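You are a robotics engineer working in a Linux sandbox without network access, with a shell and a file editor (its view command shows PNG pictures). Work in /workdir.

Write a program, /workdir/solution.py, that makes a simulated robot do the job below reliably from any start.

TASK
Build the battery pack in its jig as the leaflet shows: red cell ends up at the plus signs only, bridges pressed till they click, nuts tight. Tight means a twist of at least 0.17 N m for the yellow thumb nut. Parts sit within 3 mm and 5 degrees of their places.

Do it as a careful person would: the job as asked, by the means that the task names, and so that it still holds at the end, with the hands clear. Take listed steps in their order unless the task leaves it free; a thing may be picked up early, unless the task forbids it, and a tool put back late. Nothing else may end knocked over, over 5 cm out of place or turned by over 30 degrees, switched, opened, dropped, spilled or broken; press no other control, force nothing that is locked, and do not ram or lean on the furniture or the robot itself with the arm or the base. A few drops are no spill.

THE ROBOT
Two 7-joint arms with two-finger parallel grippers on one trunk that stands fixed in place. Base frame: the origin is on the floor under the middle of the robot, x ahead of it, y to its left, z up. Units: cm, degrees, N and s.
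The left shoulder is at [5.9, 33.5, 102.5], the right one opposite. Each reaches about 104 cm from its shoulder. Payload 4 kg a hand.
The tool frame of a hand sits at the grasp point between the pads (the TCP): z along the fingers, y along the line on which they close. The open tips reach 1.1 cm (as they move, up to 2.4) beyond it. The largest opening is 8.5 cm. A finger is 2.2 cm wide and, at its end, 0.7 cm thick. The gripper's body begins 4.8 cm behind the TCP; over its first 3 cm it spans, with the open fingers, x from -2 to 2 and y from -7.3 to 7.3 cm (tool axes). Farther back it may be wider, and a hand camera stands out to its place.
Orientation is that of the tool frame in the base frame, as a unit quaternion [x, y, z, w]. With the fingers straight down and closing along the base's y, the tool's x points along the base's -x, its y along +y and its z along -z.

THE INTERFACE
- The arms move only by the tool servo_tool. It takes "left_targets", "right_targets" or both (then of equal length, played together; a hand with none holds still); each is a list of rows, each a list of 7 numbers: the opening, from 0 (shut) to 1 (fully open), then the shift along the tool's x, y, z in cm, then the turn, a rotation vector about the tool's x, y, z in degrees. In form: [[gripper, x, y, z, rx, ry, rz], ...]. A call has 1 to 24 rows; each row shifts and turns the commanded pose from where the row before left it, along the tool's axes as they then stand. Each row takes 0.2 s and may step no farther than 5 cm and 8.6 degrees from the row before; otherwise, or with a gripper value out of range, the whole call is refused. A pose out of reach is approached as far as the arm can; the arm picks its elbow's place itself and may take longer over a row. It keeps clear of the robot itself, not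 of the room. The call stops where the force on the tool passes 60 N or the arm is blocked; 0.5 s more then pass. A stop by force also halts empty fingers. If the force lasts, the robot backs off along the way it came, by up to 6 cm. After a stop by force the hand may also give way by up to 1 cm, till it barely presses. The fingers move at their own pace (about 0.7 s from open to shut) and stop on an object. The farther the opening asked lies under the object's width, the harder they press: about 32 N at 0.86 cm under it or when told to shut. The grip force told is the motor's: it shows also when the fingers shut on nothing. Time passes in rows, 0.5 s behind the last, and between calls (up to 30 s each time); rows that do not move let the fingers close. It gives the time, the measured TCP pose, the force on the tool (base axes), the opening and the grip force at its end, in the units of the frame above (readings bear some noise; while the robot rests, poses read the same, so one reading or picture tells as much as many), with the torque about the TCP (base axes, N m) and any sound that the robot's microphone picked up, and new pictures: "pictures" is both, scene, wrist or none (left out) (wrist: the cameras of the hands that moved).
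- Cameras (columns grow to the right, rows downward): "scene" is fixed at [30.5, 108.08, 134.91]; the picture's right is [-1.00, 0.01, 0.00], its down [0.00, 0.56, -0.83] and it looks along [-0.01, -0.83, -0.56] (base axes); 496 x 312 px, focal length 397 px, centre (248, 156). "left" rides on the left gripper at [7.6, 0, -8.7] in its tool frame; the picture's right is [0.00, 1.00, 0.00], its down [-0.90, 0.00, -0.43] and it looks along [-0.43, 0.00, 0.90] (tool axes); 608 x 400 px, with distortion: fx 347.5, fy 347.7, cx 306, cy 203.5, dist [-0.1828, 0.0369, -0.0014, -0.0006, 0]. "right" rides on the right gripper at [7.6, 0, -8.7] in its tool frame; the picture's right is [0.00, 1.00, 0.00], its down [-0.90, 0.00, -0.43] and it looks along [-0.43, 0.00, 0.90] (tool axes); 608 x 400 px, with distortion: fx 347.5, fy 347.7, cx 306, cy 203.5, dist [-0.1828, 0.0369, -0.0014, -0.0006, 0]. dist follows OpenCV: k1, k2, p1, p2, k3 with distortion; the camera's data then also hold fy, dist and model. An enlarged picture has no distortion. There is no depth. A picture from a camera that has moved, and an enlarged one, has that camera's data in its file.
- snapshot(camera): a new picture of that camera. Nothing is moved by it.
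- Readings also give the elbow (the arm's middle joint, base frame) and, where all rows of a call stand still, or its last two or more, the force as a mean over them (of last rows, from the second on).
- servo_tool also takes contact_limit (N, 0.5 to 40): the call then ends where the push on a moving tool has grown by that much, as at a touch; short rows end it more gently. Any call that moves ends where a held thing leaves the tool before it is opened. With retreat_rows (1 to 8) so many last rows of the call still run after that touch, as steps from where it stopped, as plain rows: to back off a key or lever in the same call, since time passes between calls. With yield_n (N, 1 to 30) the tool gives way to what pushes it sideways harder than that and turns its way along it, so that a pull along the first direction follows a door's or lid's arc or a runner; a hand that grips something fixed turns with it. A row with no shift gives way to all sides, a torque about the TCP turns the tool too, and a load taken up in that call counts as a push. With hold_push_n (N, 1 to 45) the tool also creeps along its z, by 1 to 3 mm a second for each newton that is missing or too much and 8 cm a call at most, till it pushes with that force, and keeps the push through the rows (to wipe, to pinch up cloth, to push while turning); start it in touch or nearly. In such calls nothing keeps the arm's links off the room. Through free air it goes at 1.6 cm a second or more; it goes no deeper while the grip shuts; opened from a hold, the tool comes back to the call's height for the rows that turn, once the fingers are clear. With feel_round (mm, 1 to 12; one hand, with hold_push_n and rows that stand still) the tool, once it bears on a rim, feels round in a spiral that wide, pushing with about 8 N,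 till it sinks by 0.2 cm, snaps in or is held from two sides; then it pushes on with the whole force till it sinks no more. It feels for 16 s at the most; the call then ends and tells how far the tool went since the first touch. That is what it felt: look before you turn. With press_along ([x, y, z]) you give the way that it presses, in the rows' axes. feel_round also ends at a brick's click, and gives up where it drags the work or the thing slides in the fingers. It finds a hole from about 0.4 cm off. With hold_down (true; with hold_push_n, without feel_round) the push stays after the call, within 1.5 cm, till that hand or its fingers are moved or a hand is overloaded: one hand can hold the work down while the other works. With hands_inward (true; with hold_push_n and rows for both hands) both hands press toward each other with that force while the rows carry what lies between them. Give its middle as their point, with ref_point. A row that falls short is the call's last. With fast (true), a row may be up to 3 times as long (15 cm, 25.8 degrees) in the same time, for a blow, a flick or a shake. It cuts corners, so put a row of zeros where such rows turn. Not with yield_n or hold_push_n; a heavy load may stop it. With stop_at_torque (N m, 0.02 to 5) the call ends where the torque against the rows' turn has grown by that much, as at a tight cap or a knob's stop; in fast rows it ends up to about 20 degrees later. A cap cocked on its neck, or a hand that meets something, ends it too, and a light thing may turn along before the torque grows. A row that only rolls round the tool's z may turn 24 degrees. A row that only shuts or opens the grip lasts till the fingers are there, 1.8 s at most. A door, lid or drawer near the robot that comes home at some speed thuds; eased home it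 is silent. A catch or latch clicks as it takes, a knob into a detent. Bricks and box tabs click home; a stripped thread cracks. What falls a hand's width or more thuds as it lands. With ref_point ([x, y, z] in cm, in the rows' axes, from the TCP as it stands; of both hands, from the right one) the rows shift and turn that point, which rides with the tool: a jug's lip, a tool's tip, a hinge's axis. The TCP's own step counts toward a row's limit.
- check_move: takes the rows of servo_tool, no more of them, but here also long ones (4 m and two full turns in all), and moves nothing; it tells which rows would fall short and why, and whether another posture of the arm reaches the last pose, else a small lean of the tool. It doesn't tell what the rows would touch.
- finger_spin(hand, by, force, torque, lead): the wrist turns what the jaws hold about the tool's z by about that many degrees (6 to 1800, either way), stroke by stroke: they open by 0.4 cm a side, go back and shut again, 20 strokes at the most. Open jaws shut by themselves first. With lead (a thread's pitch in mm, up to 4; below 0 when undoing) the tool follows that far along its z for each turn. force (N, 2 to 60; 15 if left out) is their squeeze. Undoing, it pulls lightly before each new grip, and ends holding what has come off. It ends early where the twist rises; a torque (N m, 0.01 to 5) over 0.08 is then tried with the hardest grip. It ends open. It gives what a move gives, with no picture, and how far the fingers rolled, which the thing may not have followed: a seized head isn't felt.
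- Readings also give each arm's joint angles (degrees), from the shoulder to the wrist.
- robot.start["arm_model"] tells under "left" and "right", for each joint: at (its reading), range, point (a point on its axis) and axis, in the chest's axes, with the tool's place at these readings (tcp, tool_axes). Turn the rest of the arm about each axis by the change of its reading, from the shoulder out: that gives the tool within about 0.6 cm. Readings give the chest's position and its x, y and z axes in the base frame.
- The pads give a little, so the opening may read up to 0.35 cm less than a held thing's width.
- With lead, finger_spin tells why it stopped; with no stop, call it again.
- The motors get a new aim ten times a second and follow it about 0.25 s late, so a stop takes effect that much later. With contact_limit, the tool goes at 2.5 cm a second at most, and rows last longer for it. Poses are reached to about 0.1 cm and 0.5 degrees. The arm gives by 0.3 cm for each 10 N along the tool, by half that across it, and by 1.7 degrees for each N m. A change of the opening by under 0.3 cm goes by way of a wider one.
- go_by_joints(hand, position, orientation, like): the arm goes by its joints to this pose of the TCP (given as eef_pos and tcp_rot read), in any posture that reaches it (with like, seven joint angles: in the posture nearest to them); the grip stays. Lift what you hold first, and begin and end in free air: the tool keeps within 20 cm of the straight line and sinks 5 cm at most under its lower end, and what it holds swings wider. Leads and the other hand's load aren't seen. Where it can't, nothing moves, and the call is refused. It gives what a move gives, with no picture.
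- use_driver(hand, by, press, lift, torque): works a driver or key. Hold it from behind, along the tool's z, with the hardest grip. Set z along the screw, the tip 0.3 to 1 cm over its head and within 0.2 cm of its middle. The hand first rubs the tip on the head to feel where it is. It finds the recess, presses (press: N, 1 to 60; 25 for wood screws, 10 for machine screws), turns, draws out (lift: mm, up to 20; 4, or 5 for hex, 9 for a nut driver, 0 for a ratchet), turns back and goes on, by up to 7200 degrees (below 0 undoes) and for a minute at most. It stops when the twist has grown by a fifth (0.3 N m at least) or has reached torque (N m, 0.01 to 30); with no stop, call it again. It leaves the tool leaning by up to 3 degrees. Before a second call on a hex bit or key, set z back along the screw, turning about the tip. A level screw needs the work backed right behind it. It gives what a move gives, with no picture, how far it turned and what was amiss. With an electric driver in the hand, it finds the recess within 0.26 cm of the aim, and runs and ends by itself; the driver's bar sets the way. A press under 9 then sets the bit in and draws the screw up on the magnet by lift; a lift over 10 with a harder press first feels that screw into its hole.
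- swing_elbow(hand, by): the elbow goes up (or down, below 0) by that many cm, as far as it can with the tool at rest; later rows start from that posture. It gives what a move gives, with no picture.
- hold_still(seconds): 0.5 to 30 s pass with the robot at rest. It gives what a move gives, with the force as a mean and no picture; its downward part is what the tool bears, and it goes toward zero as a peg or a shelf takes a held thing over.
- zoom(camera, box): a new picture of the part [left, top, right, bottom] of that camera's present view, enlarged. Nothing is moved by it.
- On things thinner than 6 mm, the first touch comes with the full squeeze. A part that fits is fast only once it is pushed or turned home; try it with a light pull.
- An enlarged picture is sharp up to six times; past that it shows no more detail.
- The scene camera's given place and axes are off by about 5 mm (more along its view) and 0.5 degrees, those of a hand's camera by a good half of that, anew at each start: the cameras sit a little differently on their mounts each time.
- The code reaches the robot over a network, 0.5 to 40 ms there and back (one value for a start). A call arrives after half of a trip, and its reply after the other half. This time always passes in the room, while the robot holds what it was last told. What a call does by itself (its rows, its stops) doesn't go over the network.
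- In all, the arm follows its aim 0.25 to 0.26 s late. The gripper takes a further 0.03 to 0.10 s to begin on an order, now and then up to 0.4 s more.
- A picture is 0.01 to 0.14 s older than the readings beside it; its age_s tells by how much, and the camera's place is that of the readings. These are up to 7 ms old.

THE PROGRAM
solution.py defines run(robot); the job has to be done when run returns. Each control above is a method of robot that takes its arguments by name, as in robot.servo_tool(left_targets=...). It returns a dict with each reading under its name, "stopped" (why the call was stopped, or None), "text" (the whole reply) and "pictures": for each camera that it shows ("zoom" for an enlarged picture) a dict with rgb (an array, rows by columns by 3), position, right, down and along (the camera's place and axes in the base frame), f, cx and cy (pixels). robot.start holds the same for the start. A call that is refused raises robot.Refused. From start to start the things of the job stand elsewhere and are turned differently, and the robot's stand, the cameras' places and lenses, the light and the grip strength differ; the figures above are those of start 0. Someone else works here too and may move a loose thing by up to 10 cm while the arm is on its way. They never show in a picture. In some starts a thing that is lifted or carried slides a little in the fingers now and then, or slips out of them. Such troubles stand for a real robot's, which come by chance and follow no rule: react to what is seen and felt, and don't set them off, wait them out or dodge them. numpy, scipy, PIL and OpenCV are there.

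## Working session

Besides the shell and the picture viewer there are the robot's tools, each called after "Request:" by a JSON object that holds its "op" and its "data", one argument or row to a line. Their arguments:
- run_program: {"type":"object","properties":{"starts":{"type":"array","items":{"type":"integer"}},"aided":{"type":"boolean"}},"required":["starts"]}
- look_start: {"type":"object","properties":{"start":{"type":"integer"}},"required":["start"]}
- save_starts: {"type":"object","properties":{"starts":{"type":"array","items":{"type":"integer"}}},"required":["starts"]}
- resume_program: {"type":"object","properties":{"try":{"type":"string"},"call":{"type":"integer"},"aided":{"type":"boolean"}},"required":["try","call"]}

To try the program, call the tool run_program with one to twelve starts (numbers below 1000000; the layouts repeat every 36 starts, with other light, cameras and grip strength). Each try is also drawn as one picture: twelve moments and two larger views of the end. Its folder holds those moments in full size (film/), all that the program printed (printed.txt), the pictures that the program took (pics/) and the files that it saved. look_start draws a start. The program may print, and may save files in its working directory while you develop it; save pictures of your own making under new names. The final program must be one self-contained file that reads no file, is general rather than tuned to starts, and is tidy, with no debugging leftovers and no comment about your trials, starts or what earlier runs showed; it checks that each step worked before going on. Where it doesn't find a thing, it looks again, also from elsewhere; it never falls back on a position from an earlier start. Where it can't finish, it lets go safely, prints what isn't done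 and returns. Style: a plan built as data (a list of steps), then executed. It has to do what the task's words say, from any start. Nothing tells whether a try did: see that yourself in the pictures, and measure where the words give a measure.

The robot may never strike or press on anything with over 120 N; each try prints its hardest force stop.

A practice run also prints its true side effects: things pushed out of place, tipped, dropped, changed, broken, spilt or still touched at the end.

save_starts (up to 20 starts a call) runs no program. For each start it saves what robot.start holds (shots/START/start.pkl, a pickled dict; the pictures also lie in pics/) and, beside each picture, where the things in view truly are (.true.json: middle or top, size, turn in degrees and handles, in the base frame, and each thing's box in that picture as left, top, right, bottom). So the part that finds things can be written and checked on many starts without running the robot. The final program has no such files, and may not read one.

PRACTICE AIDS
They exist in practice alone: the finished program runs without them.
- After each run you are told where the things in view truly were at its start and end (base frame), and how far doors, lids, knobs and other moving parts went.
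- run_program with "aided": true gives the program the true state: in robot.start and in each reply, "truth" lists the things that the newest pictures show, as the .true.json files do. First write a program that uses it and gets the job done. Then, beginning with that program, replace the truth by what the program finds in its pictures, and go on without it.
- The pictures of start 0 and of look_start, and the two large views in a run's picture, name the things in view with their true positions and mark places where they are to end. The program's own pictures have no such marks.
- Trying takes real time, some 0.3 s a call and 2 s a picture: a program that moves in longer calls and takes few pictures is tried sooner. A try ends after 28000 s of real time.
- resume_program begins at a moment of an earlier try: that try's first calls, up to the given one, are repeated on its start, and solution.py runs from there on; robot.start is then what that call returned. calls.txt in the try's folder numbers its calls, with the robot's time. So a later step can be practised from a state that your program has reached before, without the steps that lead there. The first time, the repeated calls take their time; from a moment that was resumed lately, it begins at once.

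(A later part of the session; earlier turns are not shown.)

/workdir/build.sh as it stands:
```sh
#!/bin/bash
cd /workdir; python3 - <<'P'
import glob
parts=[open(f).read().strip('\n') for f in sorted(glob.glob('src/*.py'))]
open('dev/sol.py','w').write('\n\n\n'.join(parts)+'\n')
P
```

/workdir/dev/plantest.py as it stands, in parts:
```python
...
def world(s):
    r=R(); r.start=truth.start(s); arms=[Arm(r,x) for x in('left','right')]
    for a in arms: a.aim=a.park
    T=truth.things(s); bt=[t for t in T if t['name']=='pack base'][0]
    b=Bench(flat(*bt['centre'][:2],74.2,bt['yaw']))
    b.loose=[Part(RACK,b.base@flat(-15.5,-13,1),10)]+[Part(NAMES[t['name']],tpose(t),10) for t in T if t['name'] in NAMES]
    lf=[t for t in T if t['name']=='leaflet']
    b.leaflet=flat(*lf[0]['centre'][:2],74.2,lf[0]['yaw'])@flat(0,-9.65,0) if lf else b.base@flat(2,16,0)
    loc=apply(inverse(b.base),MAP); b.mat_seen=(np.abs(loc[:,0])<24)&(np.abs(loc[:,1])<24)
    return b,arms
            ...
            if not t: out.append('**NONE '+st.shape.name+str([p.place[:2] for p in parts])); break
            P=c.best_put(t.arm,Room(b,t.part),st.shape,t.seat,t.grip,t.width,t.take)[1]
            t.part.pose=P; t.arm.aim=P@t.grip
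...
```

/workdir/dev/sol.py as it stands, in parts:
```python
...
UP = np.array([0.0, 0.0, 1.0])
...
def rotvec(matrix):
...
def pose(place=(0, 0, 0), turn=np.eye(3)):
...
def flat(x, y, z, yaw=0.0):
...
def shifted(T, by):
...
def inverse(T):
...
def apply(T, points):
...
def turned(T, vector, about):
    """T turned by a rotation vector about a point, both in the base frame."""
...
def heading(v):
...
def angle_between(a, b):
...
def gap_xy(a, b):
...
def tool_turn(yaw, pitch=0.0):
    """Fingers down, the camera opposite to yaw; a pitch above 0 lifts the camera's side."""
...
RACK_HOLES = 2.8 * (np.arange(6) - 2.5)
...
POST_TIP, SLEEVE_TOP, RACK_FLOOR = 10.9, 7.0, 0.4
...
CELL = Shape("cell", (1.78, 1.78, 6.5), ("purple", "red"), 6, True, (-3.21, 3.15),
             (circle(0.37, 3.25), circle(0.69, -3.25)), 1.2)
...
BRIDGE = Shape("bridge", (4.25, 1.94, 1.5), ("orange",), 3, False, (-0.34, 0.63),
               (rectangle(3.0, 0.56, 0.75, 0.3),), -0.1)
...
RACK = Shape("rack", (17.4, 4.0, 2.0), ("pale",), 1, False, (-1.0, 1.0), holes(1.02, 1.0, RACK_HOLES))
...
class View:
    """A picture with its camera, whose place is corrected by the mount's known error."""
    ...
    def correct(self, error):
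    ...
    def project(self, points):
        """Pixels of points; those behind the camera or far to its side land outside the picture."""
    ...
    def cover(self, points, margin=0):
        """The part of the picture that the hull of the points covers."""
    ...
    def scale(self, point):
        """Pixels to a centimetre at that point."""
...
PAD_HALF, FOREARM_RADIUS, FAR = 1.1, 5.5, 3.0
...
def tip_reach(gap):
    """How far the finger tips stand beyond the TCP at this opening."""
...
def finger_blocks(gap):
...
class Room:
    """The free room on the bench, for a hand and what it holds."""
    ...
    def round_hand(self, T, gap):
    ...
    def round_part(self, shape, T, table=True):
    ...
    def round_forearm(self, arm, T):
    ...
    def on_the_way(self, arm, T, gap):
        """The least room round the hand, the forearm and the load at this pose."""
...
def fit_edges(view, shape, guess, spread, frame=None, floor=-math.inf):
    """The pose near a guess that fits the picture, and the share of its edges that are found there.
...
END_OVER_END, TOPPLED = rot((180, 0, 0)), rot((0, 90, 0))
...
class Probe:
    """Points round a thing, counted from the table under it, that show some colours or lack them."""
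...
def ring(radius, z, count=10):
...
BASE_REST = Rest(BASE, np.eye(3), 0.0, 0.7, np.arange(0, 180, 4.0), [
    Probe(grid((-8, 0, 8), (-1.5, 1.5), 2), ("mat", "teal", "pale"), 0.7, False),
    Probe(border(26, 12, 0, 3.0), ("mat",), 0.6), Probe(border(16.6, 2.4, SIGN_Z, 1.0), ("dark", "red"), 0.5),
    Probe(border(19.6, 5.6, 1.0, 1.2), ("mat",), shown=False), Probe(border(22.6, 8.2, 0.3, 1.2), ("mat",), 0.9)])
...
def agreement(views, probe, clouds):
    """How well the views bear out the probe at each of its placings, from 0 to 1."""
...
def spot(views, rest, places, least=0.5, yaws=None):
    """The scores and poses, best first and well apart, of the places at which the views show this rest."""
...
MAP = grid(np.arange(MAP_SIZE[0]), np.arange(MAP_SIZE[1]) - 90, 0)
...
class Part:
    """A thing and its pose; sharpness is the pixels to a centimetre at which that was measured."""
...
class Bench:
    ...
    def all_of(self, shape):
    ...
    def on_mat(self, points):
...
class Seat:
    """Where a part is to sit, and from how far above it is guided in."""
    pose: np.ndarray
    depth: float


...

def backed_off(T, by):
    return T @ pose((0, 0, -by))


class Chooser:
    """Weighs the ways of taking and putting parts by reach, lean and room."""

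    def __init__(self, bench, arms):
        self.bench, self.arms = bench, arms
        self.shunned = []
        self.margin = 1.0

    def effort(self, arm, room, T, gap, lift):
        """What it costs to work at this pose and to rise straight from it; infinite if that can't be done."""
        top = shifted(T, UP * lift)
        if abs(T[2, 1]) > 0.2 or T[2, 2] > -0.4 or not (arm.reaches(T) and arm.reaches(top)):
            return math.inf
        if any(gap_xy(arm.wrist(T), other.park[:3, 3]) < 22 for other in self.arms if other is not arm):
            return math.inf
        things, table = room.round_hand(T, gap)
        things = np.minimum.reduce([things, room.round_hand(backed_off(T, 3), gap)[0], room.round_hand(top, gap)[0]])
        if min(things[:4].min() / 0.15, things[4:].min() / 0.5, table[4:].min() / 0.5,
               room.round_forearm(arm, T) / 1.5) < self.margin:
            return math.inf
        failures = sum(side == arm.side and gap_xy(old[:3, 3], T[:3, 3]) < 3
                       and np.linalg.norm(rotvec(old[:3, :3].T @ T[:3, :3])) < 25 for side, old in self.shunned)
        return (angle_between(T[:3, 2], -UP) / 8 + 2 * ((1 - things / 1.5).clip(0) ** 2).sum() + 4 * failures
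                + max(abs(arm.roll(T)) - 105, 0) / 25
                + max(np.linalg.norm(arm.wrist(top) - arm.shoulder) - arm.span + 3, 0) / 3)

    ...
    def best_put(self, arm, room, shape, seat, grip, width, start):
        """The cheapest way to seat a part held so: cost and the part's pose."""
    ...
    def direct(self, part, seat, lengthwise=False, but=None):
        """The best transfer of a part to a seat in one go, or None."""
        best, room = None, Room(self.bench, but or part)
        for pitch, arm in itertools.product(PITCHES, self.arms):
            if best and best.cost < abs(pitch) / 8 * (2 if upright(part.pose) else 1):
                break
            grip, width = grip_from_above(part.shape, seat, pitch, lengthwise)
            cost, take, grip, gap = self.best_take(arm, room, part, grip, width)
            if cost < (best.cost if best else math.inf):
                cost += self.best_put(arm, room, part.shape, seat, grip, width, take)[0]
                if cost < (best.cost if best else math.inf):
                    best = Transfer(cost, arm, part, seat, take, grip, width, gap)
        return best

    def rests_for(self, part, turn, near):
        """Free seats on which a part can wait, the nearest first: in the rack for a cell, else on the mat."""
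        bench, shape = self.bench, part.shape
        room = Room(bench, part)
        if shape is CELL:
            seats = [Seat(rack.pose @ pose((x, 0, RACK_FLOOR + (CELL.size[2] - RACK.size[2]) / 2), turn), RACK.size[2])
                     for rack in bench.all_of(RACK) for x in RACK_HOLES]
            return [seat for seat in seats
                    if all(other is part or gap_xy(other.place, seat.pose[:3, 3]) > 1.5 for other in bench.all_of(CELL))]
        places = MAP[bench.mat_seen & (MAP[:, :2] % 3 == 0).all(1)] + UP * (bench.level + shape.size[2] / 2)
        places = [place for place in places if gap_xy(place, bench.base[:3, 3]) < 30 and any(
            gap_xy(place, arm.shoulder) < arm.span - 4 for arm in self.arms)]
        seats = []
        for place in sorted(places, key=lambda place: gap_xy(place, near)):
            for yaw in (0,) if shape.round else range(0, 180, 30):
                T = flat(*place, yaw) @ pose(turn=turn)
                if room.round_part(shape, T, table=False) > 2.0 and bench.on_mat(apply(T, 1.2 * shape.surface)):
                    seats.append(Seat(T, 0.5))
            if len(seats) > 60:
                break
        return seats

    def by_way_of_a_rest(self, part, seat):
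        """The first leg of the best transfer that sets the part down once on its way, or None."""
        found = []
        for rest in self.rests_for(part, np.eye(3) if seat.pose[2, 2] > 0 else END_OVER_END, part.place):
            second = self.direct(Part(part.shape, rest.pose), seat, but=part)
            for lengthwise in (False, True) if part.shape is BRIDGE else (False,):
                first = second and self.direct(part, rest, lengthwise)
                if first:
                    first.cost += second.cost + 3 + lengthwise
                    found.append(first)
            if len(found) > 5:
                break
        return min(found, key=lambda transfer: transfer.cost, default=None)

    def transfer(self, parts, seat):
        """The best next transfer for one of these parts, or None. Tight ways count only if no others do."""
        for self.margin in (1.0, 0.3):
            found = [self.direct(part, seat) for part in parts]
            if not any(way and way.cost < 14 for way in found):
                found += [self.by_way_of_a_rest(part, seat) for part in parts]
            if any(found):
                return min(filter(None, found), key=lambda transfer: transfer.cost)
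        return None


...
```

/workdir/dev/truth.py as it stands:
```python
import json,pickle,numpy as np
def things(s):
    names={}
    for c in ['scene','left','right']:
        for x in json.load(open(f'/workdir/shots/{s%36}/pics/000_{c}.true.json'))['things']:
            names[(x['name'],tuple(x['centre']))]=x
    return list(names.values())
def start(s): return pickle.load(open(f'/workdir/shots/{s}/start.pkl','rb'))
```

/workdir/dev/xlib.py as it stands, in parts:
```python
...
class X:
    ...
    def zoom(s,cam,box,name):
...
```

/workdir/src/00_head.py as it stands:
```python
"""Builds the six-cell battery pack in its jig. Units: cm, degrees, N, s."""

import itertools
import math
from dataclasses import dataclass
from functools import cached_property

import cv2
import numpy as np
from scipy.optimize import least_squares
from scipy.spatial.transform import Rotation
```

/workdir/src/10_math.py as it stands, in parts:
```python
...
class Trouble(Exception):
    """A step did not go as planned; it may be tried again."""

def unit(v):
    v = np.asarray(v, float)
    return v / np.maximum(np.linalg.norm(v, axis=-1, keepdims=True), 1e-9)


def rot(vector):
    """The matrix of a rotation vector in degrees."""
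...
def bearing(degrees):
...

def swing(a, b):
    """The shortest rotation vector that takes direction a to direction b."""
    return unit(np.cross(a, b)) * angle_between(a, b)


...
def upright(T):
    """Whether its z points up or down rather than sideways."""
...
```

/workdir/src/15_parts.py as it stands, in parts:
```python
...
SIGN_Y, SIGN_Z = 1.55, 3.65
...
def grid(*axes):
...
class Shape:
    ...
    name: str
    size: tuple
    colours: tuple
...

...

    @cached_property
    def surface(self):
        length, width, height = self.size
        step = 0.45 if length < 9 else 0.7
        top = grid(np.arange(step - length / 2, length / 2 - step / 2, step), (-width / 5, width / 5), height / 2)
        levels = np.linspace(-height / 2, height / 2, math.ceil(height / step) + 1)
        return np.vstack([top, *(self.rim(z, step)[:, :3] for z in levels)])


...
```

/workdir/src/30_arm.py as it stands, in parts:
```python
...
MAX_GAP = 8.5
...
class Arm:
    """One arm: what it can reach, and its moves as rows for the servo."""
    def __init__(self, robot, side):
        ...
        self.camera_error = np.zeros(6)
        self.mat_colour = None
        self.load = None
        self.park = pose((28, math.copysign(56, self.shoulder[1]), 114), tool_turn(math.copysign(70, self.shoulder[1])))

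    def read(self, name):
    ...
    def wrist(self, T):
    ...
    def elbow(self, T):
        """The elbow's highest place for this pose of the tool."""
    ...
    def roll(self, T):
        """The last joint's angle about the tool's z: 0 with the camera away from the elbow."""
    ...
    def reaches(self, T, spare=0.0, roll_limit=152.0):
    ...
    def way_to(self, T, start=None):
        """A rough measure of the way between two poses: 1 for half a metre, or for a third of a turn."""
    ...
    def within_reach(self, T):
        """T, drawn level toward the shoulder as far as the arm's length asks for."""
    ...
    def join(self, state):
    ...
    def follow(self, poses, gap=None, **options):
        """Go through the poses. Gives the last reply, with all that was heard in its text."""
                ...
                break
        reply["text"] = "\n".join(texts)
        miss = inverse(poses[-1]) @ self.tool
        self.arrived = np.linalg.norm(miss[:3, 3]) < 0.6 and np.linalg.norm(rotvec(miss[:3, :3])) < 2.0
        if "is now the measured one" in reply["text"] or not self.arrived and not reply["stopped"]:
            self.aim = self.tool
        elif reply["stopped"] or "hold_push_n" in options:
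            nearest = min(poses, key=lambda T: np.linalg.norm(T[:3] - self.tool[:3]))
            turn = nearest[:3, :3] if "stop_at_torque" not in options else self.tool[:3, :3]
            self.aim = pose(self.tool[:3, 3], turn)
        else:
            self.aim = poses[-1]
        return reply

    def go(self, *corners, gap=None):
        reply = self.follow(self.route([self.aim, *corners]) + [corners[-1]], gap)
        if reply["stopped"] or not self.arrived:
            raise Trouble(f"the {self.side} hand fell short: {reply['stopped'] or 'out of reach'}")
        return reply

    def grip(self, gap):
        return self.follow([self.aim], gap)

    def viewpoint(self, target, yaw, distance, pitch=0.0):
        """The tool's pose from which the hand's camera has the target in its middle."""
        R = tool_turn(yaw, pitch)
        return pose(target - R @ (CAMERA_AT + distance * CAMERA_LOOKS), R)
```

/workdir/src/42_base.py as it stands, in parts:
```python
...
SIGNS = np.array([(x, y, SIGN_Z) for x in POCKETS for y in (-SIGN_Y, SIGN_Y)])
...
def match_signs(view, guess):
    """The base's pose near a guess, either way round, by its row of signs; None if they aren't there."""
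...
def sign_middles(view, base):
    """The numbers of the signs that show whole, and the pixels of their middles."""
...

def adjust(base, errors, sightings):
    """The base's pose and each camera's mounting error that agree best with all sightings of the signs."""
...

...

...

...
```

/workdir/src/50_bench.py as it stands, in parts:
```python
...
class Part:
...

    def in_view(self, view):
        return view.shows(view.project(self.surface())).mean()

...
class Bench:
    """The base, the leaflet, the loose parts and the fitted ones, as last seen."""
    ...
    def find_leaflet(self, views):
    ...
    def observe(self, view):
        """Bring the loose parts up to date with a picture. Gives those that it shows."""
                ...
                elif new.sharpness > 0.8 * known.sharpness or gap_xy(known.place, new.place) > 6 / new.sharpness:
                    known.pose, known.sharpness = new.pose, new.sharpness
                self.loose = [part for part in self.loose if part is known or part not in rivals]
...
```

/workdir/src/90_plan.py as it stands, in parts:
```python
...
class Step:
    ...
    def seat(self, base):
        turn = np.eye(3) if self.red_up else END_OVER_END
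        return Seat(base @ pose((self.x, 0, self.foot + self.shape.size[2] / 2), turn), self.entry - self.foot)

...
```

```bash
cd /workdir; cat > src/60_choose.py <<'E'

# ---------------------------------------------------------------- choosing a hand and a grip

PITCHES = (0, 7, -7, 14, -14, 22, -22, 30, -30, 38, -38, 45, -45, 52, -52, 58)
OPEN_BY, RELEASE_BY = 1.3, 0.9
EASY = 9.0


@dataclass
class Seat:
    """Where a part is to sit, and from how far above it is guided in."""
    pose: np.ndarray
    depth: float
    on_pack: bool = False


@dataclass
class Transfer:
    """A way to take a part and bring it to a seat; the grip is the tool's pose in the part's axes."""
    cost: float
    arm: Arm
    part: Part
    take: np.ndarray
    grip: np.ndarray
    width: float
    gap: float
    seat: Seat = None


def spins(shape):
    return [flat(0, 0, 0, yaw) for yaw in (range(0, 360, 15) if shape.round else (0, 180))]


def grip_from_above(shape, turn, pitch, along=0.0, lengthwise=False):
    """The tool's pose in the part's axes that holds it from above once it stands so, and the width held."""
    R, width = tool_turn(90 * lengthwise, pitch), shape.size[not lengthwise]
    tip = R[:, 2] * (1, 1, 0) + (along, 0, shape.grip_z + PAD_HALF * abs(R[2, 0]))
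    return pose(turn=turn) @ pose(tip - tip_reach(width) * R[:, 2], R), width


def backed_off(T, by):
    return T @ pose((0, 0, -by))


def cheapest(ways):
    return min((way for way in ways if way and way.cost < math.inf), key=lambda way: way.cost, default=None)


class Chooser:
    """Weighs the ways of taking and putting parts by reach, lean and room."""

    def __init__(self, bench, arms):
        self.bench, self.arms = bench, arms
        self.shunned = []
        self.margin = 1.0

    def effort(self, arm, room, T, gap, lift):
        """What it costs to work at this pose and to rise straight from it; infinite if that can't be done."""
        top = shifted(T, UP * lift)
        if not (arm.reaches(top) and arm.reaches(T)):
            return math.inf
        if any(gap_xy(arm.wrist(T), other.park[:3, 3]) < 22 for other in self.arms if other is not arm):
            return math.inf
        things, table = room.round_hand(T, gap)
        things = np.minimum.reduce([things, room.round_hand(backed_off(T, 3), gap)[0], room.round_hand(top, gap)[0]])
        if min(things[:4].min() / 0.15, things[4:].min() / 0.4, table[4:].min() / 0.5,
               room.round_forearm(arm, T) / 1.5) < self.margin:
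            return math.inf
        failures = sum(side == arm.side and gap_xy(old[:3, 3], T[:3, 3]) < 3
                       and np.linalg.norm(rotvec(old[:3, :3].T @ T[:3, :3])) < 25 for side, old in self.shunned)
        return (angle_between(T[:3, 2], -UP) / 10 + 1.5 * ((1 - things / 1.5).clip(0) ** 2).sum() + 3 * failures
                + max(abs(arm.roll(T)) - 105, 0) / 25
                + max(np.linalg.norm(arm.wrist(top) - arm.shoulder) - arm.span + 3, 0) / 3)

    def take(self, arm, room, part, grip, width):
        """The cheapest way to get this grip on a loose part, or None. Shutting jaws turn a skew bridge straight."""
        skews = (0,) if part.shape is not BRIDGE else (0, 12, -12, 24, -24, 33, -33) if width < 3 else (0, 9, -9)
        best = None
        for skew, spin in itertools.product(skews, spins(part.shape)):
            lying = turned(part.pose, UP * skew, part.place) @ spin
            T = lying @ grip
            sunk = max(room.level + 0.22 + PAD_HALF * abs(T[2, 0]) - backed_off(T, -tip_reach(width))[2, 3], 0)
            if abs(T[2, 1]) > 0.2 or T[2, 2] > -0.45 or sunk > (0.95 if part.shape is CELL else 0.3):
                continue
            T, gap = shifted(T, UP * sunk), width + OPEN_BY + 3 * abs(math.sin(math.radians(skew)))
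            cost = abs(skew) / 6 + sunk + 0.5 * arm.way_to(T)
            if not best or cost < best.cost:
                cost += self.effort(arm, room, T, gap, 2.5)
                best = cheapest([best, Transfer(cost, arm, part, T, inverse(lying) @ T, width, gap)])
        return best

    def takes(self, room, part, turn, pitch, lengthwise=False):
        """The ways to take a part such that the tool leans by pitch once the part stands with this turn."""
        for arm, along in itertools.product(self.arms, (0, 3, -3, 5.5, -5.5) if part.shape.size[0] > 9 else (0,)):
            way = self.take(arm, room, part, *grip_from_above(part.shape, turn, pitch, along, lengthwise))
            if way:
                yield replace(way, cost=way.cost + abs(along) / 1.5 + lengthwise)

    def put(self, room, way, seat):
        """The cost of the best way to seat a part that is held so, and the part's pose there."""
        ways = []
        for T in (seat.pose @ spin for spin in spins(way.part.shape)):
            tool = T @ way.grip
            cost = self.effort(way.arm, room, tool, way.width + RELEASE_BY, seat.depth + 1.0)
            ways.append((cost + 0.5 * way.arm.way_to(tool, way.take)
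                         + seat.on_pack * (angle_between(tool[:3, 2], -UP) / 13) ** 2, T))
        return min(ways, key=lambda way: way[0])

    def direct(self, room, part, seat, pitches=PITCHES):
        """The best transfer of a part to a seat in one go, or None."""
        best = None
        for pitch in pitches:
            if best and best.cost < abs(pitch) / 5:
                break
            for way in self.takes(room, part, seat.pose[:3, :3] * 0 + standing(seat.pose), pitch):
                if not best or way.cost < best.cost:
                    best = cheapest([best, replace(way, cost=way.cost + self.put(room, way, seat)[0], seat=seat)])
        return best

    def rests_for(self, room, part, turn):
        """Free seats on which a part can wait, the nearest first: in the rack for a cell, else on the mat."""
        bench, shape = self.bench, part.shape
        if shape is CELL:
            for rack, x in itertools.product(bench.all_of(RACK), RACK_HOLES):
                T = rack.pose @ pose((x, 0, RACK_FLOOR + (CELL.size[2] - RACK.size[2]) / 2), turn)
                if all(gap_xy(other.place, T[:3, 3]) > 1.5 for other in bench.all_of(CELL)):
                    yield Seat(T, RACK.size[2] - RACK_FLOOR)
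            return
        places = MAP[bench.mat_seen & (MAP[:, :2] % 3 == 0).all(1)] + UP * (bench.level + shape.size[2] / 2)
        for place in sorted(places, key=lambda place: gap_xy(place, part.place)):
            if gap_xy(place, bench.base[:3, 3]) < 32 and any(
                    arm.reaches(pose(place + UP * 7, tool_turn(heading(arm.shoulder - place)))) for arm in self.arms):
                for yaw in (0,) if shape.round else range(0, 180, 30):
                    T = flat(*place, yaw) @ pose(turn=turn)
                    if bench.on_mat(apply(T, 1.2 * shape.surface)) and room.round_part(shape, T, table=False) > 2.0:
                        yield Seat(T, 0.5)

    def by_way_of_a_rest(self, room, part, seat):
        """The first leg of the best transfer that sets the part down once on its way, or None."""
        turn = standing(seat.pose)
        takes = sorted((way for pitch in PITCHES for lengthwise in {False, part.shape is BRIDGE}
                        for way in self.takes(room, part, turn, pitch, lengthwise)), key=lambda way: way.cost)[:5]
        found = []
        for rest in itertools.islice(self.rests_for(room, part, turn), 200 if takes else 0):
            first = cheapest(replace(way, cost=way.cost + self.put(room, way, rest)[0], seat=rest) for way in takes)
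            second = first and self.direct(room, Part(part.shape, rest.pose), seat, PITCHES[:7])
            if second:
                found.append(replace(first, cost=first.cost + second.cost))
            if len(found) > 11:
                break
        return cheapest(found)

    def transfer(self, parts, seat):
        """The best next transfer for one of these parts, or None. Tight ways count only if no others do."""
        rooms = [(Room(self.bench, part), part) for part in parts]
        for self.margin in (1.0, 0.3):
            best = cheapest(self.direct(room, part, seat) for room, part in rooms)
            if not best or best.cost > EASY:
                best = cheapest([best, *(self.by_way_of_a_rest(room, part, seat) for room, part in rooms)])
            if best:
                return best
        return None
E
python3 - <<'E'
s=open('/workdir/src/60_choose.py').read()
s=s.replace("seat.pose[:3, :3] * 0 + standing(seat.pose)","standing(seat.pose)")
s=s.replace('''def backed_off''','''def standing(T):
    """The turn of a part that stands the same way up as at this pose."""
    return np.eye(3) if T[2, 2] > 0 else END_OVER_END


def backed_off''')
open('/workdir/src/60_choose.py','w').write(s)
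s=open('/workdir/src/00_head.py').read()
s=s.replace("import dataclass\n","import dataclass, replace\n")
open('/workdir/src/00_head.py','w').write(s)
s=open('/workdir/src/90_plan.py').read()
s=s.replace("self.entry - self.foot)","self.entry - self.foot, True)")
open('/workdir/src/90_plan.py','w').write(s)
s=open('/workdir/dev/plantest.py').read()
s=s.replace("c.best_put(t.arm,Room(b,t.part),st.shape,t.seat,t.grip,t.width,t.take)[1]","c.put(Room(b,t.part),t,t.seat)[1]").replace("b.base@flat(2,16,0)","b.base@flat(4,19,0)")
open('/workdir/dev/plantest.py','w').write(s)
E
./build.sh; (python3 dev/plantest.py $(seq 0 2 34) > /tmp/p0 2>&1 & python3 dev/plantest.py $(seq 1 2 35) > /tmp/p1 2>&1; wait); cat /tmp/p0 /tmp/p1 | sort -n
```

```text
0 5 cL cL7 cL14 cL cL cL sL14 bL bL bL hL nL nL
1 12 cR cL cL cR7 cL cL sR bL14 bL7>len bL bL38>len(16) bL hR nR7 nR
2 21 cR cR cR cR cR cR sR bR bR bR>len bR hR nR nR
3 4 cL cL cL cL cL cL sL bL bL14 bL14 hL nL nR
4 16 cR7 cL cL cR7 cL cL sR bR22> bR bL14>len bL bL30>len(14) bL hR nR7 nR
5 7 cR cL cL cR7 cL cL sR bR14 bL14>len bL **NONE bridge[array([97.5,  1.5])] hR nR7 nR
6 8 cL cL cL cL cL cL sL bL7 bL7 bL38>(12) bL hL nR nR
7 5 cL cL cL cL cL cL sL bL bL bL hR nR nR
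8 35 cR7 cR7 cR14 cR14 cR14 cL> cR sR bR30>(11) bR bL38>(18) bR bL58>(18) bR hR nR7 nR
9 4 cL cL7 cL7 cL cL cL sR14 bL bL bL hL nL nL
10 4 cL cL cL14 cL cL cL sL bL bL bL hL nL nL
11 6 cL cL cL cL cL cL sL bL bL bL hL nL nR
12 5 cL cL cL cL cL cL sL bL bR7 bL22>len bL hL nL nR
13 7 cL cL cL cL cL cL sL bR7 bL14 bL38>len(15) bL hL nL nR
14 6 cR cR cR cR cR cL sR bR bL bR7 hR nR nR
15 7 cR cR cR cR cR cR sR bR bL bR hL nR nR
16 10 cL cL cL cL cL cL sL bL bL14 bL14>len bL hL nL nL
17 6 cL cL cL cL cL cL sL bL bL bL14 hL nL nL
18 6 cL cL cL cL cL cL sL bL bL bL30>(10) bL hL nL nR
19 7 cL cL cL cL cL cL sL bL bL14 bL22>len(10) bL hL nR nR
20 16 cL cL cL cL cL cL sL bL bL7>len bL bL22>len bL hL nL nR
21 6 cL cL cL14 cL cL cL sL bL bL bL22> bL hL nL nL
22 5 cL cL cL cL cL cL sL bL bR14 bL22>len(9) bL hL nL nR
23 7 cL cL cL cL cL cL sL bL bL14 bL30>len(11) bL hR nL nR
24 8 cL cL cL cL cL cL sL bL bL14>len bL bL22>len(10) bL hL nL nR
25 11 cL cL cL cL cL cL sL bL7 bL38>len(13) bL bL45>(15) bL hL nL7 nR
26 5 cL cL cL cL cL cL sL bL bL bL hL nR nR
27 4 cL cL cL cL cL cL sL bL bL bR hR nR nR
28 10 cL cL cL cL cL cL sL bL bL7>len bL bL38>len(12) bL hL nL nR
29 8 cR cR cL cR cL cL sR bL bL14>len bL bL30>len(12) bL hR nR nR
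30 6 cL cL cL cL cL cL sL bL bL bR22>(9) bL hL nL nR
31 9 cL cL cL22> cL cL cL cL sL bL bL7 bL14>len bL hL nL7 nR
32 7 cL cL cL cL cL cL sL bL bL7 bL22>len(10) bL hL7 nL nL
33 8 cL cL cL cL cL cL sL bL bL22>len(9) bL bL30>len(10) bL hR7 nL nR
34 5 cL cL cL cL cL cL sL bL bR bL7 hL nR nL
35 9 cL cL cL cL cL cL sL bL bL7>len bL bL22>len bL hL nL nR
```

```bash
cd /workdir; cat > /tmp/a.py <<'E'
import sys; sys.path.insert(0,'/workdir/dev')
from plantest import *
b,arms=world(5); p=min(b.all_of(BRIDGE),key=lambda p:gap_xy(p.place,(97.5,1.5))); b.loose=[q for q in b.loose if q is p or q.shape in(RACK,NUT,HOOD)]
room=Room(b,p)
for a in arms:
  for lw in (0,1):
    for pitch in (52,58,62):
        g,w=grip_from_above(BRIDGE,np.eye(3),pitch,0,bool(lw))
        for sp in spins(BRIDGE):
          for skew in ((0,12,-12,24,-24,33,-33,40,-40) if not lw else (0,9,-9,14,-14)):
            T=turned(p.pose,UP*skew,p.place)@sp@g; d=np.linalg.norm(a.wrist(T)-a.shoulder); d2=np.linalg.norm(a.wrist(T)+UP*2.5-a.shoulder)
            if d>74: continue
            th,tb=room.round_hand(T,w+1.3+3*abs(math.sin(math.radians(skew))))
            print('  ',a.side,lw,pitch,skew,round(d,1),round(d2,1),a.reaches(T),round(a.roll(T)),round(angle_between(a.wrist(T)-a.elbow(T),T[:3,2])),th.min().round(2),th.argmin(),tb[4:].min().round(2),round(room.round_forearm(a,T),1))
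E
python3 /tmp/a.py
```

```text
   left 0 52 -40 72.7 72.5 True -43 29 -0.83 6 2.56 19.1
   left 0 58 -33 72.6 72.4 True -69 31 -0.98 8 2.13 17.5
   left 0 58 -40 71.2 70.9 True -72 20 -0.79 6 2.16 19.5
   left 0 62 -33 71.9 71.6 True -86 28 -1.05 8 1.86 17.7
   left 0 62 -40 70.4 70.1 True -96 19 -0.76 6 1.87 19.9
   left 1 52 14 74.0 73.8 False 45 41 0.07 4 2.58 24.1
   left 1 58 9 73.8 73.6 False 61 41 0.76 4 2.15 25.6
   left 1 58 14 72.6 72.3 True 69 30 0.34 4 2.18 25.2
   left 1 62 9 73.2 72.9 False 76 36 0.81 4 1.77 26.3
   left 1 62 14 71.9 71.5 True 86 27 0.42 4 1.77 25.8
   right 0 52 0 73.8 73.6 False -35 38 -1.59 8 2.39 6.0
   right 0 52 -12 72.6 72.5 True -11 23 -1.47 8 2.43 10.5
   right 0 52 -24 73.0 72.8 False 26 27 -1.48 8 2.48 14.6
   right 0 58 0 72.3 72.0 True -62 23 -1.73 10 2.02 5.1
   right 0 58 -12 71.0 70.7 True -31 8 -1.71 8 2.05 10.0
   right 0 58 -24 71.4 71.1 True 54 14 -1.93 8 2.1 14.4
   right 0 58 -33 72.7 72.4 True 62 27 -0.98 8 2.13 17.5
   right 0 62 0 71.5 71.2 True -85 20 -1.83 11 1.76 4.5
   right 0 62 -12 70.2 69.8 False -108 4 -1.37 8 1.79 9.6
   right 0 62 -24 70.6 70.2 True 93 11 -1.44 8 1.83 14.5
   right 0 62 -33 72.0 71.6 True 82 23 -1.05 8 1.86 17.7
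   right 0 62 -40 73.7 73.3 False 66 37 -0.76 6 1.87 19.9
```

```bash
cd /workdir; python3 - <<'E'
s=open('/workdir/src/60_choose.py').read()
s=s.replace("else (0, 9, -9)","else (0, 12, -12, 20, -20)").replace("52, -52, 58)","52, -52, 57, 61)")
s=s.replace('''def spins(shape):
    return [flat(0, 0, 0, yaw) for yaw in (range(0, 360, 15) if shape.round else (0, 180))]


''','')
s=s.replace("spins(part.shape)","part.shape.spins").replace("spins(way.part.shape)","way.part.shape.spins")
open('/workdir/src/60_choose.py','w').write(s)
s=open('/workdir/src/15_parts.py').read()
s=s.replace('''    @cached_property
    def surface''','''    @cached_property
    def spins(self):
        """The turns about its z that leave it looking the same."""
        return [flat(0, 0, 0, yaw) for yaw in (range(0, 360, 15) if self.round else (0, 180))]

    @cached_property
    def surface''')
open('/workdir/src/15_parts.py','w').write(s)
s=open('/workdir/src/50_bench.py').read()
s=s.replace("known.pose, known.sharpness = new.pose, new.sharpness","known.update(new)")
s=s.replace('''    def in_view(self''','''    def update(self, seen):
        self.pose = min((seen.pose @ spin for spin in self.shape.spins), key=lambda T: turn_between(T, self.pose))
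        self.sharpness = seen.sharpness

    def in_view(self''')
open('/workdir/src/50_bench.py','w').write(s)
s=open('/workdir/src/10_math.py').read()
s=s.replace('''def swing(''','''def turn_between(A, B):
    return math.degrees(math.acos(np.clip((np.sum(A[:3, :3] * B[:3, :3]) - 1) / 2, -1, 1)))


def line(A, B, step, turn=4.0):
    """Poses from A to B, without A, at most a step and a turn apart."""
    shift, vector = B[:3, 3] - A[:3, 3], rotvec(B[:3, :3] @ A[:3, :3].T)
    count = max(math.ceil(np.linalg.norm(shift) / step), math.ceil(np.linalg.norm(vector) / turn), 1)
    return [pose(A[:3, 3] + shift * s, rot(vector * s) @ A[:3, :3]) for s in np.arange(1, count + 1) / count]


def swing(''')
open('/workdir/src/10_math.py','w').write(s)
s=open('/workdir/src/60_choose.py').read()
s=s.replace('''        failures = sum(side == arm.side and gap_xy(old[:3, 3], T[:3, 3]) < 3
                       and np.linalg.norm(rotvec(old[:3, :3].T @ T[:3, :3])) < 25 for side, old in self.shunned)
''','''        failures = sum(tried is arm and gap_xy(old[:3, 3], T[:3, 3]) < 3 and turn_between(old, T) < 25
                       for tried, old in self.shunned)
''')
open('/workdir/src/60_choose.py','w').write(s)

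s=open('/workdir/src/30_arm.py').read()
a=s.index('        reply["text"] = "\\n".join(texts)'); b=s.index('    def viewpoint')
s=s[:a]+'''        reply["text"] = "\\n".join(texts)
        self.arrived = np.linalg.norm(poses[-1][:3, 3] - self.tool[:3, 3]) < 0.7 and turn_between(poses[-1], self.tool) < 2
        if "is now the measured one" in reply["text"] or not self.arrived and not reply["stopped"]:
            self.aim = self.tool
        elif reply["stopped"] or "hold_push_n" in options:
            nearest = min(poses, key=lambda T: np.linalg.norm(T[:3] - self.tool[:3]))
            turn = nearest[:3, :3] if "stop_at_torque" not in options else self.tool[:3, :3]
            self.aim = pose(self.tool[:3, 3], turn)
        else:
            self.aim = poses[-1]
        if self.load and self.opening == 0 and ("left the tool" in reply["text"] or self.gap < 0.8):
            name, self.load = self.load.shape.name, None
            raise Dropped(f"the {name} slipped out of the {self.side} hand")
        return reply

    def go(self, *corners, gap=None):
        reply = self.follow(self.route([self.aim, *corners]) + [corners[-1]], gap)
        if reply["stopped"] or not self.arrived:
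            raise Trouble(f"the {self.side} hand fell short: {reply['stopped'] or 'out of reach'}")

    def slide(self, T, step=1.5, **options):
        """Go straight to T, making up for the small miss with which the tool stands now."""
        miss = self.aim[:3, 3] - self.tool[:3, 3]
        goal = pose(T[:3, 3] + miss.clip(-0.25, 0.25) * (1, 1, 0), self.aim[:3, :3] @ self.tool[:3, :3].T @ T[:3, :3])
        return self.follow(line(self.aim, goal, step), **options)

    def grip(self, gap):
        return self.follow([self.aim], gap)

'''+s[b:]
open('/workdir/src/30_arm.py','w').write(s)
s=open('/workdir/src/10_math.py').read()
s=s.replace('''def unit(v):''','''class Dropped(Trouble):
    """A part has left the fingers."""


def unit(v):''')
open('/workdir/src/10_math.py','w').write(s)
E
cat > src/70_looking.py <<'E'

# ---------------------------------------------------------------- getting about and looking

TABLE_GUESS = 74.2
OVERVIEWS = ((38, 22, 120), (42, 45, 120), (52, 10, 118), (27, 8, 120))
# the hand's turn from the outward direction, its outward lean, its distance, and how far aside it looks
BASE_VIEWS = ((60, 0, 34, 7), (115, 26, 27, -6), (180, 4, 29, 5), (245, 26, 34, -8), (300, 0, 27, 6))
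CRUISING_HEIGHTS = (8.0, 12.5, 17.0, 23.0, 30.0)


class Looker:
    """Moves the hands through free air and learns the bench from their cameras."""

    def __init__(self, robot):
        self.robot = robot
        self.arms = [Arm(robot, side) for side in ("right", "left")]
        self.bench = None

    def picture(self, arm, box=None):
        reply = self.robot.zoom(camera=arm.side, box=box) if box else self.robot.snapshot(camera=arm.side)
        view = View(next(iter(reply["pictures"].values())), arm.camera_error, arm.mat_colour)
        if not box:
            arm.mat_colour = view.mat
        if not arm.load:
            for block in finger_blocks(arm.gap):
                view.hidden |= view.cover(apply(arm.tool, grid(*block)), 3)
        return view

    def look(self, arm):
        return self.bench.observe(self.picture(arm))

    def raised(self, arm, room, T, gap, height):
        """T, lifted till the hand and its load are that high over the table."""
        lowest = room.round_hand(T, gap)[1].min()
        if arm.load:
            lowest = min(lowest, apply(T, arm.load.surface())[:, 2].min() - room.level)
        return arm.within_reach(shifted(T, UP * max(height - lowest, 0)))

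    def travel(self, arm, goal, gap=None):
        """Go to a pose by the lowest way that clears everything. The other hand makes room first."""
        for other in self.arms:
            if other is not arm and np.linalg.norm(other.aim[:3, 3] - other.park[:3, 3]) > 5 and goal is not arm.park:
                self.travel(other, other.park)
        room, width = Room(self.bench), max(arm.gap, gap or 0)
        ends = min(room.on_the_way(arm, T, width) for T in (arm.aim, goal))

        def spare(corners, wanted):
            route = [corners[0], *arm.route(corners)]
            poses = [T for A, B in zip(route, route[1:]) for T in line(A, B, 1.6, 9)]
            return min((room.on_the_way(arm, T, width) - wanted - 0.5 * (not arm.reaches(T, -0.3, 175)) for T in poses),
                       default=0.0)

        best = -math.inf, None
        for height in CRUISING_HEIGHTS:
            up, over = (self.raised(arm, room, T, width, height) for T in (arm.aim, goal))
            least = min(spare([up, over], 1.5), *(spare(leg, min(ends, 0.6) - 0.15)
                                                  for leg in ([arm.aim, up], [over, goal])))
            best = max(best, (least, (up, over, goal)), key=lambda way: way[0])
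            if least >= 0:
                break
        if best[0] < -1.0:
            raise Trouble(f"no free way for the {arm.side} hand")
        arm.go(*best[1], gap=gap)

    def view_of(self, arm, target, turn, lean, distance, aside=0.0):
        """A pose in reach and in free air from which the hand's camera sees the target, or None."""
        outward, room = heading(target - arm.shoulder), Room(self.bench)
        upright_view = arm.viewpoint(target + aside * bearing(outward + turn + 90), outward + turn, distance)
        for degrees in range(lean, 62, 4):
            T = turned(upright_view, -degrees * bearing(outward + 90), target)
            if (arm.reaches(T, 1.0, 140) and room.on_the_way(arm, T, MAX_GAP) > 2.5
                    and room.round_hand(T, MAX_GAP)[1].min() > CRUISING_HEIGHTS[0]):
                return T
        return None

    def find_base(self):
        """Look down on the table from high up till the base is found and its signs are read."""
        views, places = [], grid(np.arange(20, 100, BASE_REST.step), np.arange(-60, 70, BASE_REST.step), TABLE_GUESS)
        surroundings = Probe(ring(12.5, 0, 16), ("mat",), 0.4)
        for x, y, z in OVERVIEWS:
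            for arm in self.arms:
                side = np.sign(arm.shoulder[1])
                arm.go(pose((x, y * side, z), tool_turn(10 * side)))
                views.append(self.picture(arm))
                if arm is self.arms[0]:
                    arm.go(arm.park)
            on_mat = places[agreement(views, surroundings, places[:, None] + surroundings.points) > 0.9]
            for _, guess in spot(views, BASE_REST, on_mat, 0.4)[:2]:
                self.bench = Bench(guess)
                self.bench.find_leaflet(views + [View(self.robot.start["pictures"]["scene"])])
                T = self.view_of(arm, guess[:3, 3] + UP * SIGN_Z, BASE_VIEWS[0][0] * side, 0, 36)
                if T is not None:
                    self.travel(arm, T)
                    base = match_signs(self.picture(arm), guess)
                    if base is not None:
                        self.bench.base = base
                        return list(zip(self.arms * len(OVERVIEWS), views))
                    self.travel(arm, arm.park)
            arm.go(arm.park)
        raise Trouble("the base was not found")

    def calibrate(self, arm):
        """Measure the base and this camera's mount together, from several sides. Gives the views."""
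        views, sightings, side = [], [], np.sign(arm.shoulder[1])
        for shift in (0, 25):
            for turn, lean, distance, aside in BASE_VIEWS:
                T = self.view_of(arm, self.bench.base[:3, 3] + UP * SIGN_Z, (turn + shift) * side, lean, distance, aside)
                if T is None:
                    continue
                self.travel(arm, T)
                views.append(self.picture(arm))
                base = match_signs(views[-1], self.bench.base)
                if base is not None and turn_between(base, self.bench.base) < 20:
                    numbers, pixels = sign_middles(views[-1], base)
                    if len(numbers) > 4:
                        sightings.append((views[-1], numbers, pixels))
            if len(sightings) > 3:
                break
        if len(sightings) < 3:
            raise Trouble(f"the {arm.side} camera can't read the signs on the base")
        arm.base, arm.camera_error = adjust(self.bench.base, sightings)
        self.bench.base = arm.base
        return [(arm, view) for view in views]

    def survey(self):
        views = self.find_base()
        for arm in reversed(self.arms):
            views = self.calibrate(arm) + views
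        self.bench.base = shifted(arm.base, np.mean([other.base - arm.base for other in self.arms], 0)[:3, 3])
        for arm, view in views:
            view.correct(arm.camera_error)
        self.bench.find_leaflet([view for _, view in views])
        for _, view in views:
            self.bench.observe(view)

    def search(self, found, near=None):
        """Look over the bench, first round a given place, till found() is true."""
        places = apply(self.bench.base, [(0, 0, 0), *(r * bearing(a + r) for r in (20, 38) for a in range(0, 360, 60))])
        if near is not None:
            places = [(*near[:2], self.bench.level), *sorted(places, key=lambda place: gap_xy(place, near))]
        for turns, distance in (((180, 120, 240, 70, 290), 36), ((70, 290, 120, 240, 180), 27)):
            for place in map(np.array, places):
                arms = sorted(self.arms, key=lambda arm: gap_xy(place, arm.shoulder) + 0.3 * gap_xy(place, arm.aim[:3, 3]))
                views = ((arm, self.view_of(arm, place, turn, 0, distance)) for arm in arms for turn in turns)
                arm, T = next((view for view in views if view[1] is not None), (None, None))
                if arm:
                    self.travel(arm, T, MAX_GAP)
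                    self.look(arm)
                    if found():
                        return True
        return False
E
python3 - <<'E'
s=open('/workdir/src/42_base.py').read()
a=s.index('def adjust(')
s=s[:a]+'''def adjust(base, sightings):
    """The base's pose and the camera's mounting error that agree best with all sightings of the signs."""
    def moved(x):
        return shifted(base, x[:3]) @ flat(0, 0, 0, x[3])

    def misses(x):
        found = [x[4:] / 0.25]
        for view, numbers, pixels in sightings:
            view.correct(x[4:])
            found.append((view.project(apply(moved(x), SIGNS[numbers])) - pixels).ravel() / view.scale(base[:3, 3]) / 0.02)
        return np.concatenate(found)

    x = least_squares(misses, np.zeros(10), loss="soft_l1").x
    return moved(x), x[4:]
'''
open('/workdir/src/42_base.py','w').write(s)
s=open('/workdir/src/30_arm.py').read()
s=s.replace("        self.mat_colour = None\n","        self.base = self.mat_colour = None\n")
open('/workdir/src/30_arm.py','w').write(s)
E
cat > src/80_building.py <<'E'

# ---------------------------------------------------------------- taking and fitting parts

ATTEMPTS = 6


def pad_depth(shape, T):
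    """How far the tool must back off for its tips to be clear of a part that it holds from above."""
    return (shape.size[2] / 2 - shape.grip_z) / max(-T[2, 2], 0.6) + 1.0


class Builder(Looker):
    """Carries out the steps of the plan, checking each."""

    def __init__(self, robot):
        super().__init__(robot)
        self.chooser = None

    def prepare(self):
        self.survey()
        self.chooser = Chooser(self.bench, self.arms)

    def stock(self, step):
        """The loose parts fit for a step. One that has toppled is used first."""
        parts = self.bench.all_of(step.shape)
        toppled = [part for part in parts if not upright(part.pose)]
        return toppled or [part for part in parts if (part.pose[2, 2] > 0) == step.red_up]

    def follow_part(self, way):
        """Look at the part again and move the grip with it; false if it is gone or no longer fit to take so."""
        before = way.part.pose
        if way.part not in self.look(way.arm):
            self.bench.loose = [part for part in self.bench.loose if part is not way.part]
            return False
        way.take = way.part.pose @ inverse(before) @ way.take
        effort = self.chooser.effort(way.arm, Room(self.bench, way.part), way.take, way.gap, 2.5, slack=0.4)
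        return gap_xy(before[:3, 3], way.part.place) < 1.5 and turn_between(before, way.part.pose) < 20 and effort < math.inf

    def approach(self, step):
        """Bring an open hand just over a part for this step. Gives the transfer that is to follow."""
        for _ in range(8):
            if not self.stock(step) and not self.search(lambda: self.stock(step)):
                raise Trouble(f"no {step.shape.name} is to be found")
            way = self.chooser.transfer(self.stock(step), step.seat(self.bench.base))
            if not way:
                self.search(lambda: True, self.stock(step)[0].place)
                raise Trouble(f"no hand can get at the {step.shape.name}")
            arm, depth = way.arm, pad_depth(step.shape, way.take)
            self.chooser.shunned.append((arm, way.take))
            hover = self.raised(arm, Room(self.bench), backed_off(way.take, depth + 4), way.gap, 5.0)
            self.travel(arm, hover, way.gap)
            self.chooser.shunned.pop()
            if self.follow_part(way):
                if arm.slide(backed_off(way.take, depth), contact_limit=6)["stopped"]:
                    raise Trouble(f"the hand met something on its way to the {step.shape.name}")
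                if self.follow_part(way):
                    return way
        raise Trouble(f"the {step.shape.name} is never where it was seen")

    def take(self, way):
        arm, part = way.arm, way.part
        self.chooser.shunned.append((arm, way.take))
        arm.slide(backed_off(way.take, pad_depth(part.shape, way.take) - 0.6), 0.4)
        arm.slide(way.take, 0.4, contact_limit=4)
        miss = (inverse(arm.tool) @ way.take)[:3, 3]
        if np.linalg.norm(miss) > 0.45:
            raise Trouble(f"the fingers can't get round the {part.shape.name}")
        arm.grip(0)
        if not -0.5 < arm.gap - way.width < 0.6:
            arm.grip(way.gap)
            raise Trouble(f"the fingers missed the {part.shape.name}")
        self.chooser.shunned.pop()
        self.bench.loose.remove(part)
        arm.load = Part(part.shape, pose(miss * (1, 0, 1)) @ inverse(way.grip))
        self.measure_load(arm)
        arm.follow(line(arm.aim, shifted(arm.aim, UP * 2.5), 1.0))

    def measure_load(self, arm):
        """See how the part sits in the fingers."""
        load, box = arm.load, None
        if load.shape.size[0] < 9:
            box = [192, 182, 420, 332]
        view = self.picture(arm, box)
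        T, edges = fit_edges(view, load.shape, arm.tool @ load.pose, (0.6, 0.15, 0.6, 0, 8, 0), arm.tool @ pose((0, 0, 1.5)))
        self.log_load(arm, inverse(arm.tool) @ T, edges, view)

    def log_load(self, *args):
        pass

    def put(self, way, step):
        """Carry the load to its seat and guide it home. Gives the pose that it was meant to have."""
        arm = way.arm
        seat = step.seat(arm.base) if way.seat.on_pack else way.seat
        goal = self.chooser.put(Room(self.bench), way, seat)[1]

        def tool_at(height):
            return shifted(goal, UP * height) @ inverse(arm.load.pose)

        def height():
            return (arm.tool @ arm.load.pose - goal)[2, 3]

        self.travel(arm, arm.within_reach(tool_at(seat.depth + 2.0)))
        for attempt in range(3):
            self.measure_load(arm)
            arm.slide(tool_at(seat.depth + 0.8), 0.5, contact_limit=4)
            arm.slide(tool_at(seat.depth + 0.3), 0.3, contact_limit=4)
            heard = arm.slide(tool_at(-0.3), 0.25, contact_limit=4)["text"]
            if height() > 0.25:
                heard += arm.follow([arm.aim] * 3, hold_push_n=8, feel_round=3,
                                    press_along=list(-arm.aim[2, :3]))["text"]
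            if height() < 0.25 and (step.shape is not BRIDGE or not seat.on_pack or "snap" in heard or "click" in heard):
                return goal
            arm.slide(tool_at(seat.depth + 1.0), 0.7)
        raise Trouble(f"the {step.shape.name} won't go home")

    def let_go(self, way):
        arm = way.arm
        arm.load = None
        arm.grip(arm.gap + RELEASE_BY + 0.15)
        arm.slide(backed_off(arm.tool, pad_depth(way.part.shape, arm.tool)), 1.0)

    def carry_out(self, step):
        for _ in range(4):
            way = self.approach(step)
            self.take(way)
            goal = self.put(way, step)
            self.let_go(way)
            if way.seat.on_pack:
                self.bench.fitted.append(Part(step.shape, goal))
                return
            self.bench.loose.append(Part(step.shape, goal, 5.0))
        raise Trouble(f"the {step.shape.name} can't be brought to the pack")
E
python3 - <<'E'
s=open('/workdir/src/60_choose.py').read()
s=s.replace("def effort(self, arm, room, T, gap, lift):","def effort(self, arm, room, T, gap, lift, slack=0.0):")
s=s.replace("if not (arm.reaches(top) and arm.reaches(T)):","if not all(arm.reaches(end, -slack, 152 + 20 * slack) for end in (top, T)):")
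s=s.replace("room.round_forearm(arm, T) / 1.5) < self.margin:","room.round_forearm(arm, T) / 1.5) < self.margin - 2 * slack:")
open('/workdir/src/60_choose.py','w').write(s)
E
./build.sh; python3 dev/plantest.py 5 8; cat runs/010_start11/printed.txt | head -30 | cut -c1-330
```

```text
5 13 cR cL cL cR7 cL cL sR bR14 bL14>len bL bL61>len(22) bR hR nR7 nR
8 44 cR7 cR7 cR14 cR14 cR14 cL> cR sR bR30>(11) bR bL57>(18) bR bL38>(18) bR hR nR7 nR
shut 140.2 [45.31, 14.45, 77.42] F [1.9, -0.6, 1.0] T [0.03, 0.06, 0.0] 2.03 24.5 
ins 148.7 [50.53, 1.17, 85.08] F [-0.3, 0.3, 0.1] T [0.06, -0.01, 0.03] 2.03 25.1 heard: snap | stopped in row 6 (left hand): the force on the tool changed by as much as was asked; the commanded pose now lies on the row's line, as far along as the tool got
   TRUTH [([50.5, 1.1, 82.6], -90.0, 0, [81.8, 83.4])]
push8 150.3 [50.54, 1.14, 85.05] F [-1.3, 3.2, 7.0] T [0.27, 0.04, 0.06] 2.03 25.2 
push14 151.9 [50.59, 1.09, 85.06] F [-3.4, 3.0, 12.2] T [0.25, 0.13, 0.04] 2.03 25.5 
push20 153.4 [50.62, 1.07, 85.04] F [-4.0, 4.8, 20.5] T [0.23, 0.21, 0.06] 2.03 24.8 
push28 154.9 [50.63, 1.06, 85.01] F [-6.9, 6.7, 26.8] T [0.17, 0.15, 0.12] 2.03 24.5 
push36 156.4 [50.61, 0.98, 84.61] F [-9.0, 7.7, 36.3] T [0.23, 0.46, 0.13] 2.03 25.0 
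   TRUTH [([50.6, 1.0, 82.6], -90.0, 0, [81.8, 83.3])]
shut 165.0 [43.02, 8.51, 77.25] F [-1.1, 0.1, -0.6] T [-0.02, 0.01, -0.01] 2.0 25.4 
ins 172.0 [50.6, -3.61, 84.91] F [0.8, 0.1, 0.6] T [0.08, 0.03, -0.01] 2.0 24.4 heard: snap | stopped in row 8 (left hand): the force on the tool changed by as much as was asked; the commanded pose now lies on the row's line, as far along as the tool got
   TRUTH [([50.6, 1.1, 82.7], -90.0, 0, [81.9, 83.4]), ([50.6, -3.5, 82.6], -90.0, 0, [81.8, 83.3])]
push8 173.7 [50.61, -3.6, 84.9] F [-2.6, -0.3, 6.9] T [0.16, 0.06, 0.04] 2.0 24.9 
push14 175.2 [50.62, -3.6, 84.9] F [-3.0, 1.3, 15.0] T [0.24, 0.14, 0.03] 2.0 25.2 
push20 176.7 [50.63, -3.61, 84.9] F [-5.4, 2.7, 19.4] T [0.17, 0.2, 0.02] 2.0 24.8 
push28 178.3 [50.64, -3.6, 84.83] F [-7.7, 5.5, 27.3] T [0.12, 0.22, 0.05] 2.0 24.9 
push36 179.8 [50.63, -3.66, 84.6] F [-10.2, 8.8, 36.4] T [0.23, 0.43, 0.02] 2.0 24.9 
   TRUTH [([50.6, 1.1, 82.7], -90.0, 0, [81.9, 83.4]), ([50.6, -3.5, 82.6], -90.0, 0, [81.8, 83.3])]
shut 188.9 [57.88, 14.27, 77.39] F [0.1, 0.1, 0.8] T [-0.02, -0.01, 0.03] 1.99 24.9 
ins 195.8 [50.5, -8.17, 85.03] F [0.4, -2.3, -1.0] T [-0.1, 0.01, 0.03] 1.99 25.0 heard: snap | stopped in row 7 (left hand): the force on the tool changed by as much as was asked; the commanded pose now lies on the row's line, as far along as the tool got
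   TRUTH [([50.6, 1.2, 82.7], -90.0, 0, [82.0, 83.5]), ([50.5, -3.4, 82.7], -90.0, 0, [82.0, 83.5]), ([50.5, -8.0, 82.6], -90.0, 0, [81.8, 83.3])]
push8 197.4 [50.53, -8.16, 85.01] F [-0.9, -0.7, 7.3] T [-0.13, 0.05, 0.01] 1.99 25.3 
push14 199.0 [50.55, -8.16, 85.0] F [-3.5, -0.6, 15.1] T [-0.02, 0.13, 0.01] 1.99 24.1 
push20 200.5 [50.58, -8.19, 84.99] F [-4.2, 3.1, 20.6] T [0.03, 0.2, -0.01] 1.99 24.6 
push28 202.0 [50.61, -8.21, 84.95] F [-7.3, 4.8, 28.2] T [0.07, 0.23, -0.03] 1.99 24.8 
push36 203.5 [50.63, -8.26, 84.61] F [-6.4, 4.8, 36.1] T [0.21, 0.35, 0.01] 1.99 24.4 
   TRUTH [([50.7, 1.2, 82.7], -89.0, 0, [81.9, 83.4]), ([50.7, -3.4, 82.7], -90.0, 0, [81.9, 83.4]), ([50.6, -8.0, 82.5], -90.0, 0, [81.8, 83.3])]
   TRUTH [([50.6, 1.2, 82.7], -89.0, 0, [81.9, 83.4]), ([50.6, -3.4, 82.7], -89.0, 0, [81.9, 83.4]), ([50.6, -8.0, 82.6], -90.0, 0, [81.8, 83.3])]
shut 212.7 [40.78, -13.38, 76.94] F [0.0, -0.3, 0.2] T [0.04, -0.01, 0.0] 3.97 25.2 
ins 221.1 [50.53, -3.54, 84.95] F [0.0, -0.1, 0.5] T [0.02, 0.05, -0.01] 3.97 24.6 stopped in row 14 (left hand): the force on the tool changed by as much as was asked; the commanded pose now lies on the row's line, as far along as the tool got
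```

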